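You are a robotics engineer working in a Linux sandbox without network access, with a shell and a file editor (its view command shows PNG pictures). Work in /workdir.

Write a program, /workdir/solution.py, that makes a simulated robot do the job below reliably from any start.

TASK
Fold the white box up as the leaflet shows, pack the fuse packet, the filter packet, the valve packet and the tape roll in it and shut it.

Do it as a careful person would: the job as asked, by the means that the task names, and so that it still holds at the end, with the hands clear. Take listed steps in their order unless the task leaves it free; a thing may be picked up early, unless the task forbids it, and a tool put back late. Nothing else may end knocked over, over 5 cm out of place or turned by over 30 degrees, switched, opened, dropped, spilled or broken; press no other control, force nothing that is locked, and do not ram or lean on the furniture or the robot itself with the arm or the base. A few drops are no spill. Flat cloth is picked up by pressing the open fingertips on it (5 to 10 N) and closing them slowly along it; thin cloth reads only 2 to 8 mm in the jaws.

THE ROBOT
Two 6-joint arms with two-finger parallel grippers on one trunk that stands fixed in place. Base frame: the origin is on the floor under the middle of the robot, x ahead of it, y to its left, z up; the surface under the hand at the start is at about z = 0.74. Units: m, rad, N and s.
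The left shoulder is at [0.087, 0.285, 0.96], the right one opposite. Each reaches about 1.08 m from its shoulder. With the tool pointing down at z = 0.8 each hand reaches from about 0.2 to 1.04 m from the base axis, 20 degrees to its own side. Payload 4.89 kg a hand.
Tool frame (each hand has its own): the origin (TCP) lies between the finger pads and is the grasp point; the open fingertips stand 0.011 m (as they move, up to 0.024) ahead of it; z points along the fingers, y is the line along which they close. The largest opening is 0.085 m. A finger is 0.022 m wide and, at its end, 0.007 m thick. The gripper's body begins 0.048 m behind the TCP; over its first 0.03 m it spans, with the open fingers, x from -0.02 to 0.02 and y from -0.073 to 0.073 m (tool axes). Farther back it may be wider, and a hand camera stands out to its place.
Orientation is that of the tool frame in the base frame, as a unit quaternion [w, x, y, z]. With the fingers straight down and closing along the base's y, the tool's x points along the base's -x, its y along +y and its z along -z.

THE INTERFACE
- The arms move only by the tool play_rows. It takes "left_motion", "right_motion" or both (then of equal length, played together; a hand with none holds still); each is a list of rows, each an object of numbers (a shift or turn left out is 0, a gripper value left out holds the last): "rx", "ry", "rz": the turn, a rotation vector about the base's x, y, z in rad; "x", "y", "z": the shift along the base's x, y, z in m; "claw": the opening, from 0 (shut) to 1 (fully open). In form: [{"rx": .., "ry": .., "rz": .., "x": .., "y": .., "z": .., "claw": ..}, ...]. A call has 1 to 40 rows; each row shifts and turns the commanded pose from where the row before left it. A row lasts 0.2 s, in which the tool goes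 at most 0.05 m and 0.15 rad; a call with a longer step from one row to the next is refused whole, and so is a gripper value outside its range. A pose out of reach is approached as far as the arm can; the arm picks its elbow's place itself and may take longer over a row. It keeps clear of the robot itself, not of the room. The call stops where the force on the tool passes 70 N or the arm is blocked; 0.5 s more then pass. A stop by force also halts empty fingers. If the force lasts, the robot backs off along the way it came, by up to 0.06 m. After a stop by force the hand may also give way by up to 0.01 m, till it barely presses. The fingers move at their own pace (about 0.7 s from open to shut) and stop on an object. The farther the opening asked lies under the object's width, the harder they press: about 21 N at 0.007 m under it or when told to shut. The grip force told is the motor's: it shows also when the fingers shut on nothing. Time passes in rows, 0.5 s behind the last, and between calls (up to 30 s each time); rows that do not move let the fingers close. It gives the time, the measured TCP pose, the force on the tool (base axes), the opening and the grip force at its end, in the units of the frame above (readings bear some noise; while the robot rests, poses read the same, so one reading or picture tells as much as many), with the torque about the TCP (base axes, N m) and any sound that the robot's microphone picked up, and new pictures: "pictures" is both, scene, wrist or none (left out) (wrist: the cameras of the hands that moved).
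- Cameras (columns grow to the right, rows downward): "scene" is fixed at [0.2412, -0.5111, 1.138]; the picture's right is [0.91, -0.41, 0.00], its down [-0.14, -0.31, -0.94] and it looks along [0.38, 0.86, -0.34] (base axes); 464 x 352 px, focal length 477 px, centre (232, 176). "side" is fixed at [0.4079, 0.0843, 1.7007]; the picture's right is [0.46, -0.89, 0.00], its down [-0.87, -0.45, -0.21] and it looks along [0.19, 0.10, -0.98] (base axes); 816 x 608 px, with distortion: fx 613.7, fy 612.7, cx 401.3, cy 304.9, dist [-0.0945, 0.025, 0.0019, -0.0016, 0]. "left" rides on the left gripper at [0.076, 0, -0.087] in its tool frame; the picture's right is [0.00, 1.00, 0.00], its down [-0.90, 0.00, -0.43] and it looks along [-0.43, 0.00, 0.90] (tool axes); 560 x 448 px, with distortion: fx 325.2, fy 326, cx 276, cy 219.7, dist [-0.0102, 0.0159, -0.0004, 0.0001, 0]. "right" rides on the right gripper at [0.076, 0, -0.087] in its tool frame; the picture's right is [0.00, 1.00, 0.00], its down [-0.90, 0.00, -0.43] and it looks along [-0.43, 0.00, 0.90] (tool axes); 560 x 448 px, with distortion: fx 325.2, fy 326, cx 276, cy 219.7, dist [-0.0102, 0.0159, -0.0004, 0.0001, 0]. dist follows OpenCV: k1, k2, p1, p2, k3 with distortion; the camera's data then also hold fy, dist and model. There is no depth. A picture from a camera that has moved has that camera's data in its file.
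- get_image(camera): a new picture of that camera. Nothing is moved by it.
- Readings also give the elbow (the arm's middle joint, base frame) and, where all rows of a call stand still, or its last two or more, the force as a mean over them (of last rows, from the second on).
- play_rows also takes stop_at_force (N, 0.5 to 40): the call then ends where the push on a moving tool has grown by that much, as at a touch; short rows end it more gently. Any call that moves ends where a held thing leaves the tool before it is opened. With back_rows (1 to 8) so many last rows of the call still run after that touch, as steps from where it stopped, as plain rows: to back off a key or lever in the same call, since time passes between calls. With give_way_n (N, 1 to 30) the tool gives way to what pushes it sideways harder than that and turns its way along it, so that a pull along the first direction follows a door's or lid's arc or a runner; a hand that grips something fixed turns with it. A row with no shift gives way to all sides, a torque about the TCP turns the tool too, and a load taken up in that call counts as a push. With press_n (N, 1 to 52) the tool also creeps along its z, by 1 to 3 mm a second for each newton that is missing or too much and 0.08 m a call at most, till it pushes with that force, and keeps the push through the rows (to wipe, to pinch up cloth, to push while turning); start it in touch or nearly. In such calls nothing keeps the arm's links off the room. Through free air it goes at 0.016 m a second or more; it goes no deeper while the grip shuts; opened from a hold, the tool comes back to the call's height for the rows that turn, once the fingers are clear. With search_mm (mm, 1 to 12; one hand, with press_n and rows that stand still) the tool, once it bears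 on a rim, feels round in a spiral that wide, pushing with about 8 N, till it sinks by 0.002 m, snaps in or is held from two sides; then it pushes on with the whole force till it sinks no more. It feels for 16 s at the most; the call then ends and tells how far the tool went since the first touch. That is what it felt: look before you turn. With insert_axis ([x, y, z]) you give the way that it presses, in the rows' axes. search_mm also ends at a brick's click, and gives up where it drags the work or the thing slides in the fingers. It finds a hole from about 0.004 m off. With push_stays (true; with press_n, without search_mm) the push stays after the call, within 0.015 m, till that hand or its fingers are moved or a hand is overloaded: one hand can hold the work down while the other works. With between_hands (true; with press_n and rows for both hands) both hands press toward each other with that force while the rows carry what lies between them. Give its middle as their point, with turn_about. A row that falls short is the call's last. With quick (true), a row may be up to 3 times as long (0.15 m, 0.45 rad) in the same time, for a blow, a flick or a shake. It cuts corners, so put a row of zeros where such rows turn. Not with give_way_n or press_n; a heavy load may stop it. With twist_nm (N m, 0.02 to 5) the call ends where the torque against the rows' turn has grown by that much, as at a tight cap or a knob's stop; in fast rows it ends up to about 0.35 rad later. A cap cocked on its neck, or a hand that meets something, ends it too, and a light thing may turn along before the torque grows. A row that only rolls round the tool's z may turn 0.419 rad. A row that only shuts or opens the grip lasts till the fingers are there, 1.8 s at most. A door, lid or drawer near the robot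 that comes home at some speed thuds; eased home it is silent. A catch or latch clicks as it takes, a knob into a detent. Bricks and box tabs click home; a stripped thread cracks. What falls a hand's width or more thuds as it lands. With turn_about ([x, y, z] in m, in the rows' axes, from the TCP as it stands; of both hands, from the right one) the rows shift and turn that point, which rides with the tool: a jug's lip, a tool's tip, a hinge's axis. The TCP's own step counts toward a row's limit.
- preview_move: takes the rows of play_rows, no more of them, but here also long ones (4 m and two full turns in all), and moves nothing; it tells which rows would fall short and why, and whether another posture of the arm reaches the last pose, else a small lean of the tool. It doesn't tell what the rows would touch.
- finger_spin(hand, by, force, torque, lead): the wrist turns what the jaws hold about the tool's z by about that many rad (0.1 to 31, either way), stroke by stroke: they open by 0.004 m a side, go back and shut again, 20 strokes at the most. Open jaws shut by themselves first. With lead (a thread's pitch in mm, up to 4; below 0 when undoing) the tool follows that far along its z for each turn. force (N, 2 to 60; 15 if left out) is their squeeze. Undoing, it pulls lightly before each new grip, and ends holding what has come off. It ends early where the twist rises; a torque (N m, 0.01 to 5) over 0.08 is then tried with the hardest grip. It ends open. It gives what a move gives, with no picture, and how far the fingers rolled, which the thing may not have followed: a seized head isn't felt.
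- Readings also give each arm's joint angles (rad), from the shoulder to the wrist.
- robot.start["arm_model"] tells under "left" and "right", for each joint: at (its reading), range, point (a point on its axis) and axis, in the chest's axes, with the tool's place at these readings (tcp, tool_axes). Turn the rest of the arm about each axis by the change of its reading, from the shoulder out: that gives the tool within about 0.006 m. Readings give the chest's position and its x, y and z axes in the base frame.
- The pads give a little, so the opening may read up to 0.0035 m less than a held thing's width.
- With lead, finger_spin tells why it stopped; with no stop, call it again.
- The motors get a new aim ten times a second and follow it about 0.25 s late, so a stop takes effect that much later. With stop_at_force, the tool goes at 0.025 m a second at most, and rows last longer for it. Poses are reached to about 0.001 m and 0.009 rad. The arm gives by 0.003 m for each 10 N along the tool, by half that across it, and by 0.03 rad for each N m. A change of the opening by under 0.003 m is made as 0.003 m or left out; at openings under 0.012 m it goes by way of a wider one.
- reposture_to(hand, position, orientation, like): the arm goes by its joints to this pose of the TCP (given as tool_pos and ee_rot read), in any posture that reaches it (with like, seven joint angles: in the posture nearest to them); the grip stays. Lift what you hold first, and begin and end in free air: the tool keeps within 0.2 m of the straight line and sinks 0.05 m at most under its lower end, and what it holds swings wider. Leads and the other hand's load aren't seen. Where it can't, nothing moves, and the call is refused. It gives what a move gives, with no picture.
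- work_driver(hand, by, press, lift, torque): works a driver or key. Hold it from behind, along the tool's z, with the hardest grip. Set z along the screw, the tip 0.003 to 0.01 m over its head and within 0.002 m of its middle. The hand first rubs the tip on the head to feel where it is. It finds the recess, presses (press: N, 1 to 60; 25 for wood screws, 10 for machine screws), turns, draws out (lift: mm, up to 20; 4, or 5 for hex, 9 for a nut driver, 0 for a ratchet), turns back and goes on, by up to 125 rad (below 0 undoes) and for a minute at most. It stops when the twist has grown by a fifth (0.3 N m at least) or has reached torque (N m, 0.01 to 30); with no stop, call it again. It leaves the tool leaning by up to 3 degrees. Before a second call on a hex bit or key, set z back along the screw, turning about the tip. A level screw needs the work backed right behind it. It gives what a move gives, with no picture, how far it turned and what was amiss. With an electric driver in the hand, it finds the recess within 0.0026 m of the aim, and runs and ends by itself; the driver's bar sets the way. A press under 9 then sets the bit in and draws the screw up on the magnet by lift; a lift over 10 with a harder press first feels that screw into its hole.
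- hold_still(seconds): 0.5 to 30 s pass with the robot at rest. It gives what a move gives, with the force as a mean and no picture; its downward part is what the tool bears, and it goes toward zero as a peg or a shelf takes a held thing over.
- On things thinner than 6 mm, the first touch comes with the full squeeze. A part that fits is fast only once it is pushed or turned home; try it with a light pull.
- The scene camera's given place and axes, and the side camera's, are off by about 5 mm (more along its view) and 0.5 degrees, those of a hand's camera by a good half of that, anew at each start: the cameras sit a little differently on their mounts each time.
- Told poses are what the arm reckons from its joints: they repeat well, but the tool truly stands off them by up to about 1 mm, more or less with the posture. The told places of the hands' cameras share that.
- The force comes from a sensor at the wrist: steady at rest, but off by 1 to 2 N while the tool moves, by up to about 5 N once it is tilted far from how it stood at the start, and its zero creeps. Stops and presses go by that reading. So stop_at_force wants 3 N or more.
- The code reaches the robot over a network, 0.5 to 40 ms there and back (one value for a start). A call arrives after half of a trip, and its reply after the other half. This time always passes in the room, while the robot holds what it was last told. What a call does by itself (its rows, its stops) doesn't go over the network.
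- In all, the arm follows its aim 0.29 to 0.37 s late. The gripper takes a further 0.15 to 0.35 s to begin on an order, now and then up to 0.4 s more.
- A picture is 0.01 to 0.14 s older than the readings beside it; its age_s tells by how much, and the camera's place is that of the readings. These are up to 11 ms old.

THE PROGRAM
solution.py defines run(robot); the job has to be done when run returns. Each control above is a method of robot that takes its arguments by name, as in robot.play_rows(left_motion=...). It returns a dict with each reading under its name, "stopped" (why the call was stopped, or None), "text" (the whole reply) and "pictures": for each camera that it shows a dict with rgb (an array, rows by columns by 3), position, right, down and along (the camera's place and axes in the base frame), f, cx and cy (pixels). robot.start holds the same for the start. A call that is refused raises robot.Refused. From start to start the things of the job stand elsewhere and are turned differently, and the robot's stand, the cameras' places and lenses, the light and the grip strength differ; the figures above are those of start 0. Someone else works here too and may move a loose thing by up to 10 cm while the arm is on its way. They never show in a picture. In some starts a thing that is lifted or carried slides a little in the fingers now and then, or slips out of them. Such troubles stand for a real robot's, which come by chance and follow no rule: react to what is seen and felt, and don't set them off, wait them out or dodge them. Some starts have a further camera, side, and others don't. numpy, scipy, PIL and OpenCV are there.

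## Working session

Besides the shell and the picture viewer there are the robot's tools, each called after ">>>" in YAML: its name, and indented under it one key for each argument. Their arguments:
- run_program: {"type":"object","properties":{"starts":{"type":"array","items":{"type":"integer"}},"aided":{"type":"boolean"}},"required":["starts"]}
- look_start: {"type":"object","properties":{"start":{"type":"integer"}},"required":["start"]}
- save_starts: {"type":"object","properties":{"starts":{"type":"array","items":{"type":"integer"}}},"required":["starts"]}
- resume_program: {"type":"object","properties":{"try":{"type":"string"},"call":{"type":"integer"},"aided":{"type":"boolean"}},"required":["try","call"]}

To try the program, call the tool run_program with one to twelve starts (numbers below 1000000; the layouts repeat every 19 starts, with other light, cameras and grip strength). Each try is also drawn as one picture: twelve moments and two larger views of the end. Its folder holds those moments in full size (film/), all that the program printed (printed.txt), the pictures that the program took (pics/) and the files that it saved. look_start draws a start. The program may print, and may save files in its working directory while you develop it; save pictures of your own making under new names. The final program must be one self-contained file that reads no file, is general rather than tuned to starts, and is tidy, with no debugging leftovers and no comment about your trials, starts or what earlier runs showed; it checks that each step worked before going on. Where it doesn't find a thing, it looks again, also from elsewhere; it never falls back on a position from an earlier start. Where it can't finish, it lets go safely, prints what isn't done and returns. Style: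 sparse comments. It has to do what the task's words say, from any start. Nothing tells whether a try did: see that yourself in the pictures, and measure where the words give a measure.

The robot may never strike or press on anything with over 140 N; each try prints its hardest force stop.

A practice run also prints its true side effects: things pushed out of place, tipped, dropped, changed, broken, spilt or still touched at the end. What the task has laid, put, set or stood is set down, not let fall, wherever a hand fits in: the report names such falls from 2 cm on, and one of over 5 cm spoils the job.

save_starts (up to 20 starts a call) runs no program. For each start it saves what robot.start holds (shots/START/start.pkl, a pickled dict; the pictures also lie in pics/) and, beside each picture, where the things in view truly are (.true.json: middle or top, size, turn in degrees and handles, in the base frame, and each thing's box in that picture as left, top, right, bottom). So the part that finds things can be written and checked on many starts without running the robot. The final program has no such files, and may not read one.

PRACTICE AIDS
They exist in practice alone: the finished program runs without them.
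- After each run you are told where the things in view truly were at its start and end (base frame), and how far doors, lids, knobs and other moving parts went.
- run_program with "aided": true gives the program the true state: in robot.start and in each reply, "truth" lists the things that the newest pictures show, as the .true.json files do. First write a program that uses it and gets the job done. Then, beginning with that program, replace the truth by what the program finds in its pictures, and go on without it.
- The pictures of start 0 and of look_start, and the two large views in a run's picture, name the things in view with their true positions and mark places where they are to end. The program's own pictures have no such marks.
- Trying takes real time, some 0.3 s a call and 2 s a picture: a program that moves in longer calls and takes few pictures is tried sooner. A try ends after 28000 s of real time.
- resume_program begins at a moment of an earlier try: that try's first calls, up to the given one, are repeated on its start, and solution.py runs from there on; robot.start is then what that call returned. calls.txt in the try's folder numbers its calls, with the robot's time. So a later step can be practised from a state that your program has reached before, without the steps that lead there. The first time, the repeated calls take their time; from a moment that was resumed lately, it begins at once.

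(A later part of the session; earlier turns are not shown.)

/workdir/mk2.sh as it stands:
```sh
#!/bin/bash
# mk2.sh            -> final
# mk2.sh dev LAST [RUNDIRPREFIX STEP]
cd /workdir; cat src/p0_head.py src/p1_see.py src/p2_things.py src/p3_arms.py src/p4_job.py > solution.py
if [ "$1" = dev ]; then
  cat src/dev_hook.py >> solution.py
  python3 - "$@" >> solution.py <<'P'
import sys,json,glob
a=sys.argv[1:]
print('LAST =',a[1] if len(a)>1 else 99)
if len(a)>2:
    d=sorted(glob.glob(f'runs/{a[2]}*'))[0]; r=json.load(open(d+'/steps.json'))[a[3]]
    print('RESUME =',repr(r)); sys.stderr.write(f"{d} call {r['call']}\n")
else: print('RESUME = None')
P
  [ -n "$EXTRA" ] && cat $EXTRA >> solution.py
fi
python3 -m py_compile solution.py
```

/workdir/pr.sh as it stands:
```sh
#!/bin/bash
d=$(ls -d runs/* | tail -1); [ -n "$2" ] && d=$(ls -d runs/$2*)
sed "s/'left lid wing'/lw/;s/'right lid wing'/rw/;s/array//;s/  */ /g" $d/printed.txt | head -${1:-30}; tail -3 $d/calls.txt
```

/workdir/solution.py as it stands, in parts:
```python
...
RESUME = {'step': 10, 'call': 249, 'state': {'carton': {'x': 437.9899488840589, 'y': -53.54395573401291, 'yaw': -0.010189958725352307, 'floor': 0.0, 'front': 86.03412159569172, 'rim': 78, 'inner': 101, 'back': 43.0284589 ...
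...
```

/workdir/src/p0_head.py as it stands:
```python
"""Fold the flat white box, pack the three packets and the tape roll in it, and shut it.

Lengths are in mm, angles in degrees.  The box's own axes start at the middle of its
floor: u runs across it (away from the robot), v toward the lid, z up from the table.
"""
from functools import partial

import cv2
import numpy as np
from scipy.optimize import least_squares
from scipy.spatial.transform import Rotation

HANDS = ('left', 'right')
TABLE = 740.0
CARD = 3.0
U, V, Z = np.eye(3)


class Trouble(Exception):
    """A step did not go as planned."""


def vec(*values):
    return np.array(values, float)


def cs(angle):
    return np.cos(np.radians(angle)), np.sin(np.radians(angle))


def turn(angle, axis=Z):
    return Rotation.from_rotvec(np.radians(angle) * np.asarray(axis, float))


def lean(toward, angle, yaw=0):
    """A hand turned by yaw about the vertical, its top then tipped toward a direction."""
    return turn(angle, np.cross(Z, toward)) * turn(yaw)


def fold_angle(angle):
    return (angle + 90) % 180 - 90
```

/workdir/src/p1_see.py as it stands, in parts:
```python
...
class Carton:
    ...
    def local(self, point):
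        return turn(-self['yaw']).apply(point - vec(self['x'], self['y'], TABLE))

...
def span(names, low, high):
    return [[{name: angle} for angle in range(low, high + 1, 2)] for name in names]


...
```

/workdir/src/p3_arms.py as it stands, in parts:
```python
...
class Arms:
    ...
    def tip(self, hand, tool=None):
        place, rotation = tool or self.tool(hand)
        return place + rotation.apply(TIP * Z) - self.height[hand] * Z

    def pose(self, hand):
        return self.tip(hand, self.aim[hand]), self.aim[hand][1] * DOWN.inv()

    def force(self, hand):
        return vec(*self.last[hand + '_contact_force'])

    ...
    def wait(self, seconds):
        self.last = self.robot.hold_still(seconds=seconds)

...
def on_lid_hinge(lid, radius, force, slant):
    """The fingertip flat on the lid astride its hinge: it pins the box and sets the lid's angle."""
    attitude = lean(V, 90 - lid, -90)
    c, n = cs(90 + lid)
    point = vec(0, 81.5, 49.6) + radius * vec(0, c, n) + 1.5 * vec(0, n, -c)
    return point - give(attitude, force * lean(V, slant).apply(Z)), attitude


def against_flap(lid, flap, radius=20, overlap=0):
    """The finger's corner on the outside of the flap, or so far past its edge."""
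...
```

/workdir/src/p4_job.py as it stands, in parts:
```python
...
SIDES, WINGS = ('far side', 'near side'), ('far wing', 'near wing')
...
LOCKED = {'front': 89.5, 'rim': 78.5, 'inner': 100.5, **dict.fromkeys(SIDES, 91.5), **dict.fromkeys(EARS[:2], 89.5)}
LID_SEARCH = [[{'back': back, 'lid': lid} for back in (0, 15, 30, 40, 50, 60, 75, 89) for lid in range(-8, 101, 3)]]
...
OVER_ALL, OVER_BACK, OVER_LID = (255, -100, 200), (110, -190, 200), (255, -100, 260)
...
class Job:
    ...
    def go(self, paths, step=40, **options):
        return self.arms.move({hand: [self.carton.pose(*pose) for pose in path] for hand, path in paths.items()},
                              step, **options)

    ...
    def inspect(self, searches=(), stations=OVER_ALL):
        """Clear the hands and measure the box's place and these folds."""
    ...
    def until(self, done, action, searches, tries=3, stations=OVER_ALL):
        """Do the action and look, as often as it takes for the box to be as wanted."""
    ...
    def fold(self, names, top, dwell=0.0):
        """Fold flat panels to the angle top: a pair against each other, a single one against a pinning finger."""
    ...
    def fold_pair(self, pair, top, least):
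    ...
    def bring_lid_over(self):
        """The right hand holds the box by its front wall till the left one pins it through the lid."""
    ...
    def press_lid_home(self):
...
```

```bash
cd /workdir
for r in 039 040 041; do echo == $r; tail -n +1 runs/${r}_*/solution.py | awk '/^def run/{f=1} f' | cut -c1-220 | head -14; ./pr.sh 22 $r | cut -c1-140; done
```

```text
== 039
def run(robot):
    b=Bot(robot); b.c=np.array([0.468,-0.082,0.74]); b.B=rz(0); h='left'
    clear(b,z=90)
    I=Fold((0,282.6),(0,1),39.4,-90)
    b.play({'right':[b.pose(*hold_pose((0,175),(0,-1),25,0,90))],'left':[b.pose(*I.edge(0,-8,90))]})
    hold(b,'right',(0,175),(0,-1),25,0,F=(0,-5,48))
    lift(b,{'left':I},N=20,top=70,c=0.6)
    b.play({h:[b.pose(I.face(24,28,25)[0]+I.d*10,I.R(25))]})
    b.play({h:[b.pose(*I.face(t,r,k)) for t,r,k in [(24,28,25),(50,28,25),(70,28,25),(90,28,25),(108,28,25)]]},step=0.006)
    b.say('flap'); show(b,'flap')
    b.play({h:[b.pose(*I.face(t,r,k)) for t,r,k in [(80,28,25),(50,28,25),(20,28,25)]]},step=0.012); show(b,'flap')
    resync(b,['right'],20); clear(b,z=90)
    N=('back wall','lid')
    b.setbox(b.truth(show=False))
hold t=422.2 L tip[ -0.1 339.9 90.1] F[ 0.1 -0.1 -0.7] o0.0 R tip[ -0. 175.3 2.7] F[ 0.2 -5.5 45.1] o0.0
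in t=426.5 L tip[ 0.2 332. 0.1] F[ 0.8 38. 2.9] o0.0 R tip[ 0.4 171.4 2.7] F[ -1.2 -17.5 46.1] o0.0
top t=429.9 L tip[ -0.9 305.7 34.5] F[ 0.2 3.3 -2. ] o0.0 R tip[ 0.4 171.4 2.7] F[ -1.1 -17.1 45.7] o0.0
 box (([ 1., -2., 2.]), 0.0, 0) {'lid flap': 72.3, lw: 94.6, rw: 94.7, 'left back ear': 94.1, 'right back ear': 92.6, 'left side': 91.2, 'ri
 box (([ 1., -2., 2.]), 0.0, 0) {'lid flap': 34.3, lw: 94.6, rw: 94.7, 'left back ear': 94.1, 'right back ear': 92.6, 'left side': 91.2, 'ri
 >> stopped in row 4 (left hand): the force on the tool passed its limit at 70 N (the readings are from after the stop); the commanded pose 
flap t=437.2 L tip[ 0.8 285.9 24.1] F[0.1 5. 0.1] o0.0 R tip[ 0.9 171.2 4.1] F[-0.4 -1.8 7.3] o0.0
 box (([ 1., -2., 1.]), 0.0, 0) {'lid flap': 103.1}
 box (([ 1., -2., 2.]), 0.0, 0) {'lid flap': 50.7}
hold t=449.3 L tip[ 0.6 315.5 61.7] F[-1.3 1.1 -0.7] o34.0 R tip[ 0.6 14.7 6.3] F[ 2.2 -0.1 18.8] o0.0
pinch t=452.0 L tip[ 0.2 291.7 18.5] F[-0.9 0.3 -0.4] o3.2 R tip[ 0.5 14.7 6.3] F[ 1.7 -0.3 19. ] o0.0
 box (([0., 0., 1.]), 0.0, 0) {'lid flap': 61.0, 'back wall': 0.1, 'lid': 0.4}
 box (([0., 0., 1.]), 0.0, 0) {'lid flap': 58.2, 'back wall': 49.7, 'lid': 11.5}
let t=462.1 L tip[ 1. 275. 145.2] F[-0.4 0.4 -0.9] o42.8 R tip[ 0.1 14.3 6.2] F[ 2.2 -1.8 18.5] o0.0
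 box (([ 0., -1., 1.]), 0.0, 0) {'lid flap': 50.8, 'back wall': 15.8}
 t=473.3 L tip[ 0.7 85.5 63.4] F[-2.9 7.4 6. ] o0.0 R tip[ 0.1 14.4 6. ] F[ 1.7 -2.1 19.1] o0.0
 box (([ 0., -1., 1.]), 0.0, 0) {'lid': 19.4, 'back wall': 90.9}
 box (([ 0., -1., 1.]), 0.0, 0) {'lid flap': 50.3, 'back wall': 42.4}
 box (([-1., -1., 1.]), 0.0, 0) {'lid flap': 50.3, 'lid': 6.8}
308 483.8 s hold_still
309 484.8 s play_rows
310 484.8 s get_image
== 040
def run(robot):
    b=Bot(robot); b.c=np.array([0.468,-0.085,0.74]); b.B=rz(0); h='left'
    N=('back wall','lid flap','lid')
    def sh(): 
        th=b.truth(cams=('side',),show=False); bx=th.get('white box')
        print('   box',bx and (b.L(bx['centre']),bx['yaw'],bx['tilt']),{k[10:]:t['now'] for k,t in th.items() if k[10:] in N})
    w=75; off=(0,0,tipz(w))
    def V(*x): return b.pose(*vpose(*x),off=off)
    p,R=vpose(42,7,130,28); b.go(h,p+[0,25,0],R,claw=w/85)
    p,R=hold_pose((0,-79+11*.74),(0,-1),42,90,51)
    b.go('right',p+[0,0,20],R); b.go('right',p+[0,0,4],R); b.go('right',p-[0,0,10],R,step=0.003); b.say('hold'); sh()
    for x in [(42,7,130),(65,12,130),(85,18,115),(90,30,85),(90,45,75),(90,57,72)]:
        b.play({h:[V(*x,28)]},step=0.015); b.say(str(x)); sh()
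    b.go('right',p+[0,0,3],R,step=0.004); b.go('right',(0,-130,66),lean((0,-1),15)*rz(90)); sh()
hold t=491.5 L tip[ -0.9 272.6 106.1] F[-1.3 0.9 -0.7] o75.2 R tip[ 0.7 -70.6 57.4] F[-5.3 0.8 30.9] o0.0
 box (([0., 0., 2.]), 0.0, 0) {'lid flap': 50.3, 'lid': 6.8}
(42, 7, 130) t=492.8 L tip[ -1.6 243.5 97.2] F[-1.5 1.1 -0.6] o75.2 R tip[ 0.7 -70.7 57.4] F[-5. 1.4 30.3] o0.0
 box (([0., 0., 2.]), 0.0, 0) {'lid flap': 50.3, 'lid': 7.0}
(65, 12, 130) t=494.6 L tip[ -1.3 167.6 141.6] F[-2.4 1.2 -1. ] o74.9 R tip[ 0.9 -70.9 57.4] F[-4.6 0.3 30.3] o0.0
 box (([0., 0., 3.]), 0.0, 1) {'lid': 9.6, 'lid flap': 50.3, 'back wall': 67.1}
(85, 18, 115) t=496.3 L tip[ -1. 96.8 131.9] F[-1. 1.2 -0.5] o74.9 R tip[ 0.9 -70.9 57.4] F[-4.7 0.9 30.8] o0.0
 box (([1., 0., 2.]), 0.0, 0) {'lid': 13.0, 'lid flap': 50.3, 'back wall': 88.3}
(90, 30, 85) t=497.6 L tip[-1.3 76.2 94.9] F[-0.7 1.8 1.2] o75.2 R tip[ 1. -70.7 57.4] F[-4.4 1.3 30.6] o0.0
 box (([1., 0., 2.]), 0.0, 0) {'lid': 28.2, 'back wall': 90.6, 'lid flap': 50.3}
(90, 45, 75) t=498.6 L tip[-1.4 65. 74.5] F[-2.4 1.5 1.2] o75.2 R tip[ 1. -70.6 57.4] F[-4.2 1.4 30.7] o0.0
 box (([1., 0., 1.]), 0.0, 0) {'lid': 43.4, 'back wall': 90.6, 'lid flap': 50.3}
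(90, 57, 72) t=499.7 L tip[-1.3 56.9 61.1] F[-1.8 1.1 0.8] o75.6 R tip[ 1.1 -70.6 57.4] F[-4.4 1.5 30.4] o0.0
 box (([1., 0., 1.]), 0.0, 0) {'lid': 55.6, 'lid flap': 50.3, 'back wall': 90.6}
 box (([1., 0., 1.]), 0.0, 0) {'lid': 55.7, 'back wall': 90.6, 'lid flap': 50.3}
back t=503.8 L tip[-0.7 45.4 51.8] F[-1.3 2. 1.2] o75.2 R tip[ 0.5 -129.9 66.2] F[0.7 0.1 0.9] o0.0
 box (([ 1., -8., 1.]), 0.0, 0) {'back wall': 90.6, 'lid': 63.5, 'lid flap': 50.3}
-90 t=505.9 L tip[-0.5 46.2 52.4] F[-1.1 2.9 2.6] o75.6 R tip[ 0.3 -101. 57.4] F[ 0.1 -2.6 1.4] o0.0
 box (([ 1., -8., 1.]), 0.0, 0) {'lid flap': 56.1, 'back wall': 90.4, 'lid': 63.1}
-80 t=506.9 L tip[-0.2 44.4 53.4] F[-2.5 2.2 4.9] o77.6 R tip[ 0.5 -90.9 57.8] F[ 0.4 -2.7 0.9] o0.0
 box (([ 1., -8., 1.]), 0.0, 0) {'lid flap': 66.7, 'lid': 66.3, 'back wall': 85.8}
-72 t=508.6 L tip[-0. 43.8 54.4] F[-1.8 1.6 6.2] o78.8 R tip[ 0.4 -83.1 57.4] F[ 0.6 -3.8 1.4] o0.0
358 558.2 s hold_still
359 558.3 s get_image
360 558.3 s get_image
== 041
def run(robot):
    b=Bot(robot); b.c=np.array([0.468,-0.085,0.74]); b.B=rz(0); h='left'
    N=('back wall','lid flap','lid')
    def sh(): 
        th=b.truth(cams=('side',),show=False); bx=th.get('white box')
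        print('   box',bx and (b.L(bx['centre']),bx['yaw'],bx['tilt']),{k[10:]:t['now'] for k,t in th.items() if k[10:] in N})
    p,R=hold_pose((0,-79+11*.74),(0,-1),42,90,51)
    b.go('right',p+[0,0,20],R); b.go('right',p+[0,0,4],R); b.go('right',p-[0,0,10],R,step=0.003); b.say('hold')
    b.play({h:[b.pose(*lidpose(*x)) for x in [(42,7,130),(65,12,130),(85,18,115),(90,30,90),(90,45,70),(90,54,55,34)]]},step=0.015); b.say(); sh()
    for x in [(55,35,5,35),(55,18,8,25),(55,6,14,18),(55,6,38,14)]:
        b.go(h,*stamp(*x),step=0.005); b.say(str(x)); sh()
    b.go('right',p+[0,0,3],R,step=0.004); b.go('right',(0,-130,66),lean((0,-1),15)*rz(90)); sh()
    b.go(h,*stamp(67,6,38,8),step=0.005,rot=0.05); b.say('67'); sh()
    R=lean((0,-1),15)*rz(90)
hold t=488.5 L tip[ 1.7 282.3 105.9] F[-1.1 1.1 -0.8] o0.0 R tip[ 0.6 -70.8 57.6] F[-5.6 1. 30.9] o0.0
 t=493.7 L tip[-0.7 47.6 77.8] F[-2. 1.1 2.5] o0.0 R tip[ 0.9 -70.7 57.6] F[-4.6 1.1 30.5] o0.0
 box (([1., 0., 1.]), 0.0, 0) {'lid': 52.3, 'lid flap': 50.2, 'back wall': 90.6}
(55, 35, 5, 35) t=494.8 L tip[-0. 53.3 71.1] F[-3.2 1.5 4.4] o0.0 R tip[ 0.9 -70.7 57.6] F[-4.6 1. 30.4] o0.0
 box (([1., 0., 1.]), 0.0, 0) {'lid': 54.6, 'lid flap': 50.1, 'back wall': 90.6}
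(55, 18, 8, 25) t=496.2 L tip[-0.1 67.4 61.2] F[-1.3 1.4 6.4] o0.0 R tip[ 1. -70.7 57.6] F[-4.6 1.2 30.8] o0.0
 box (([1., 0., 1.]), 0.0, 0) {'back wall': 90.6, 'lid flap': 50.1, 'lid': 54.1}
(55, 6, 14, 18) t=497.5 L tip[-0.1 77.6 54. ] F[-0.6 2.3 11.1] o0.0 R tip[ 1. -70.7 57.6] F[-3.8 1.2 30.2] o0.0
 box (([1., 0., 1.]), 0.0, 0) {'back wall': 90.6, 'lid flap': 50.1, 'lid': 53.8}
(55, 6, 38, 14) t=498.6 L tip[ 0.2 78.7 52.7] F[-4.2 4.6 27.6] o0.0 R tip[ 1. -70.8 57.5] F[-2.9 1.4 29.3] o0.0
 box (([1., 0., 1.]), 0.0, 0) {'back wall': 90.7, 'lid flap': 50.1, 'lid': 54.7}
 box (([1., 0., 1.]), 0.0, 0) {'back wall': 90.7, 'lid': 54.7, 'lid flap': 50.1}
67 t=503.2 L tip[ 1. 77.8 51.4] F[-1. 4.9 24.1] o0.0 R tip[ -0. -129.1 66.2] F[ 0.4 -0.2 1.2] o0.0
 box (([ 1., -1., 1.]), 0.0, 0) {'back wall': 90.7, 'lid flap': 50.1, 'lid': 66.9}
-90 t=505.3 L tip[ 0.9 77.5 51.4] F[-0.9 3.7 24.2] o0.0 R tip[ 0.4 -100.2 57.7] F[ 0.1 -0.5 1.4] o0.0
 box (([ 1., -1., 1.]), 0.0, 0) {'lid flap': 50.2, 'back wall': 90.7, 'lid': 67.0}
-75 t=506.5 L tip[ 1. 77.8 52. ] F[-3.2 5.6 26.4] o0.0 R tip[ 0.2 -86.1 57.9] F[ 1.8 -3.9 1.3] o0.0
 box (([ 1., -1., 1.]), 0.0, 0) {'lid flap': 75.6, 'back wall': 90.7, 'lid': 62.1}
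-65 t=507.6 L tip[ 1.5 78.1 52.8] F[-3.5 6.7 27.5] o0.0 R tip[ -0.1 -76.1 57.5] F[ 1.3 -3.4 1.3] o0.0
 box (([ 1., -1., 1.]), 0.0, 0) {'lid flap': 91.0, 'back wall': 90.7, 'lid': 60.0}
74 t=509.1 L tip[ 1.5 78.1 53.8] F[-4.1 8.1 30.9] o0.0 R tip[ -0.2 -76. 56.7] F[ 1.2 -3.6 1.4] o0.0
 box (([ 1., -1., 1.]), -1.0, 0) {'lid flap': 92.2, 'back wall': 90.8, 'lid': 60.0}
349 553.5 s hold_still
350 553.5 s get_image
351 553.5 s get_image
```

```bash
cd /workdir && cat > x.py <<'E'
RESUME['state']['carton'].update(LOCKED, x=439.2, y=-49.7, yaw=0)
TOP, RC, D = 120, 12, 26
def sh(job, t=''):
    job.arms.robot.get_image(camera='side'); T = job.arms.robot.truth; a = job.arms; c = job.carton
    print(t, c.local(1000 * vec(*T['white box']['centre']))[:2] if 'white box' in T else '', [T.get('white box ' + k, {}).get('now') for k in ('back wall', 'lid', 'lid flap')], *[f"{c.local(a.tip(h))[1:]}{a.force(h)[1:]}" for h in HANDS])
def crease(self):
    self.fold_pair(WINGS, 178, 88)
    self.until(lambda: self.carton['flap'] >= 40, lambda: self.fold(['flap'], TOP, dwell=2), span(['flap'], -10, 130))
def shut(self):
    self.bring_lid_over(); sh(self, 'over')
    f = self.carton['flap']
    point, attitude = against_flap(68, f, D)
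    self.go({'right': [(vec(0, -140, point[2] + 8), attitude), (point + vec(0, -10, 8), attitude)]}, 20, settle=2); sh(self, 'pre')
    for at in ((68, f + 5, D), (68, f + 15, D), (68, 90, D), (69, 104, D), (73, 106, D), (78, 104, D)):
        self.go({'right': [against_flap(*at)], 'left': [on_lid_hinge(at[0], RC, 42, 6)]}, 3); sh(self, np.array(at))
    self.go({'left': [on_lid_hinge(86, RC, 42, 4)]}, 3, swing=0.05); sh(self, 'lead')
    point = self.carton.local(self.arms.pose('right')[0])
    self.go({'right': [(point + vec(0, -25, 5), attitude), (vec(0, -140, point[2] + 5), attitude)]}, 8); sh(self, 'off')
    self.press_lid_home(); sh(self, 'home')
    self.go({'left': [(vec(0, 190, 120), turn(-90))], 'right': [(vec(0, -200, 120), lean(-V, 30, 90))]}, 20)
    self.arms.wait(20); self.inspect(LID_SEARCH, OVER_LID)
STEPS = STEPS[:7] + (('', crease), STEPS[8], ('', shut))
E
EXTRA=x.py ./mk2.sh dev 99 047 7
```

```text
runs/047_start0 call 156
```

>>> resume_program:
  try: "runs/047_start0"
  call: 156
  aided: true

```text
start 0: the program ran to its end; ended at 550 s after 76 calls; force stops 0; side effects: none; picture: runs/051_start0/film.png
truly, at the start (base frame, m): white box middle [0.522, 0.152, 0.741], turned 6.0 degrees; fuse packet middle [0.692, 0.445, 0.748], turned 167.0 degrees; white box inside top [0.522, 0.154, 0.743], turned 6.0 degrees; filter packet middle [0.735, 0.221, 0.749], turned -12.0 degrees; valve packet middle [0.734, 0.082, 0.749], turned -7.0 degrees; tape roll middle [0.668, -0.051, 0.748], turned -104.0 degrees; white box inner wall middle [0.538, -0.007, 0.741], turned to 0.0 degrees (shut 90.0, open 0.0); white box wall top middle [0.535, 0.02, 0.741], turned to -0.0 degrees (shut 90.0, open 0.0); white box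 lid middle [0.502, 0.357, 0.741], turned to 0.0 degrees (shut 90.0, open 0.0); white box front wall middle [0.532, 0.047, 0.741], turned to -0.0 degrees (shut 90.0, open 0.0); white box lid flap middle [0.493, 0.453, 0.741], turned to 0.0 degrees (shut 90.0, open 0.0); white box right lid wing middle [0.607, 0.371, 0.741], turned to 0.0 degrees (shut 90.0, open 0.0); white box back wall middle [0.512, 0.257, 0.741], turned to -0.0 degrees (shut 90.0, open 0.0); white box left lid wing middle [0.397, 0.35, 0.741], turned to 0.0 degrees (shut 90.0, open 0.0); white box right front ear middle [0.647, 0.056, 0.741], turned to -0.0 degrees (shut 90.0, open 0.0); white box left front ear middle [0.417, 0.034, 0.741], turned to -0.0 degrees (shut 90.0, open 0.0)
truly, at the end (base frame, m): fuse packet middle [0.358, -0.346, 0.748], turned 180.0 degrees; filter packet middle [0.438, -0.346, 0.749], turned 0.0 degrees; valve packet middle [0.358, -0.272, 0.749], turned 0.0 degrees; tape roll middle [0.438, -0.27, 0.748], turned -104.0 degrees; white box wall top middle [0.442, -0.137, 0.79], turned to 79.9 degrees (shut 90.0, open 0.0); white box lid middle [0.441, -0.052, 0.787], turned to 93.9 degrees (shut 90.0, open 0.0); white box inner wall middle [0.442, -0.134, 0.767], turned to 99.1 degrees (shut 90.0, open 0.0); white box front wall middle [0.442, -0.141, 0.766], turned to 89.5 degrees (shut 90.0, open 0.0); white box lid flap middle [0.442, -0.129, 0.766], turned to 85.8 degrees (shut 90.0, open 0.0); white box right lid wing middle [0.526, -0.053, 0.769], turned to 95.3 degrees (shut 90.0, open 0.0); white box left lid wing middle [0.356, -0.056, 0.769], turned to 95.2 degrees (shut 90.0, open 0.0); white box right side middle [0.533, -0.058, 0.766], turned to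 90.5 degrees (shut 90.0, open 0.0); white box left side middle [0.35, -0.06, 0.766], turned to 90.5 degrees (shut 90.0, open 0.0); white box back wall middle [0.44, 0.024, 0.766], turned to 87.5 degrees (shut 90.0, open 0.0); heater bar middle [0.708, -0.21, 0.746], turned 0.0 degrees; drip tray middle [0.708, -0.255, 0.747], turned 0.0 degrees
truly, parts that move: white box inner wall turns from 90 (shut) to 0 (open) degrees: 0 at the start, 0 to 150.6 on the way, 99.1 at the end; white box wall top turns from 90 (shut) to 0 (open) degrees: -0 at the start, -0 to 81.5 on the way, 79.9 at the end; white box lid turns from 90 (shut) to 0 (open) degrees: 0 at the start, -0.2 to 93.9 on the way, 93.9 at the end; white box front wall turns from 90 (shut) to 0 (open) degrees: -0 at the start, -0 to 90.6 on the way, 89.5 at the end; white box lid flap turns from 90 (shut) to 0 (open) degrees: 0 at the start, 0 to 115 on the way, 85.8 at the end; white box right lid wing turns from 90 (shut) to 0 (open) degrees: 0 at the start, 0 to 161.5 on the way, 95.3 at the end; white box back wall turns from 90 (shut) to 0 (open) degrees: -0 at the start, -1 to 91 on the way, 87.5 at the end; white box left lid wing turns from 90 (shut) to 0 (open) degrees: 0 at the start, 0 to 161.3 on the way, 95.2 at the end
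#7 crease [156] t=364
  see[165] (442.6,-49.5,0.9) true(442,-50,1) fw=95/96 nw=95/95 sup 0.85x518
  see[177] (441.9,-52.2,0.9) true(442,-53,1) fla=61/61 sup 0.83x483
#8 raise_back_wall [177] t=424
  see[194] (441.4,-51.8,1.0) true(441,-53,1) bac=41 lid=6/5 sup 0.73x496
#9 shut [194] t=470
over [ 0.5 -2.2] [90.9, 68.0, 60.5] [72.5 52.7][ 6.1 27.8] [-139.5   70.2][0.4 2.2]
pre [ 0.5 -3.2] [90.9, 68.1, 60.5] [72.1 52.7][ 5.  27.5] [-101.2   97.2][-0.7  0.9]
[68.  65.6 26. ] [ 0.5 -3.2] [90.9, 68.2, 67.4] [71.8 52.7][ 4.2 27.6] [-90.3  87.7][-1.9  1.8]
[68.  75.6 26. ] [ 0.5 -3.2] [90.8, 68.6, 79.3] [71.8 52.5][ 4.1 26.8] [-87.2  84.4][-2.5  2.3]
[68 90 26] [ 0.5 -3.2] [90.7, 69.1, 94.4] [71.9 52.7][ 4.4 27.6] [-82.7  80.7][-3.9  2.8]
[ 69 104  26] [ 1.5 -3.2] [90.5, 70.6, 111.1] [72.  52.6][ 4.4 29.9] [-77.6  76.6][-4.9  2.9]
[ 73 106  26] [ 1.5 -3.2] [90.6, 74.6, 114.7] [71.8 52.4][ 6.1 30. ] [-78.3  66.2][-4.5  2.4]
[ 78 104  26] [ 1.5 -3.2] [90.7, 79.5, 115.0] [71.2 51.6][10.7 30.1] [-79.7  52.7][-5.   2.4]
lead [ 1.5 -4.2] [90.8, 79.7, 114.8] [70.6 52.2][14.9 34.5] [-80.3  52.1][-7.2  1.3]
off [ 0.5 -5.2] [91.0, 86.4, 93.5] [68.9 50.6][ 7.7 30.4] [-138.6   57.3][0.3 1.2]
home [-0.5 -7.2] [87.5, 93.9, 85.8] [70.5 56.2][-0.2 -0.9] [-49.5  75.2][0.4 2. ]
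  see[232] (440.1,-57.5,0.7) true(441,-59,1) bac=89 lid=117/94 fla=61/86 sup 0.90x339
DONE 549.7
```

```bash
cd /workdir && ls && wc -l src/*
```

```text
__pycache__
dev.py
e1.py
e10.py
e11.py
e12.py
e13.py
e14.py
e15.py
e16.py
e17.py
e2.py
e3.py
e4.py
e5.py
e6.py
e7.py
e8.py
e9.py
mk.sh
mk2.sh
mont.py
pics
pr.sh
runs
see.py
shots
solution.py
src
start0
t1.py
t2.py
t3.py
t4.py
t5.py
t6.py
top.py
v
vt.py
x.py
xlib.py
   77 src/dev_hook.py
   43 src/p0_head.py
  302 src/p1_see.py
  112 src/p2_things.py
  218 src/p3_arms.py
  564 src/p4_job.py
 1316 total
```

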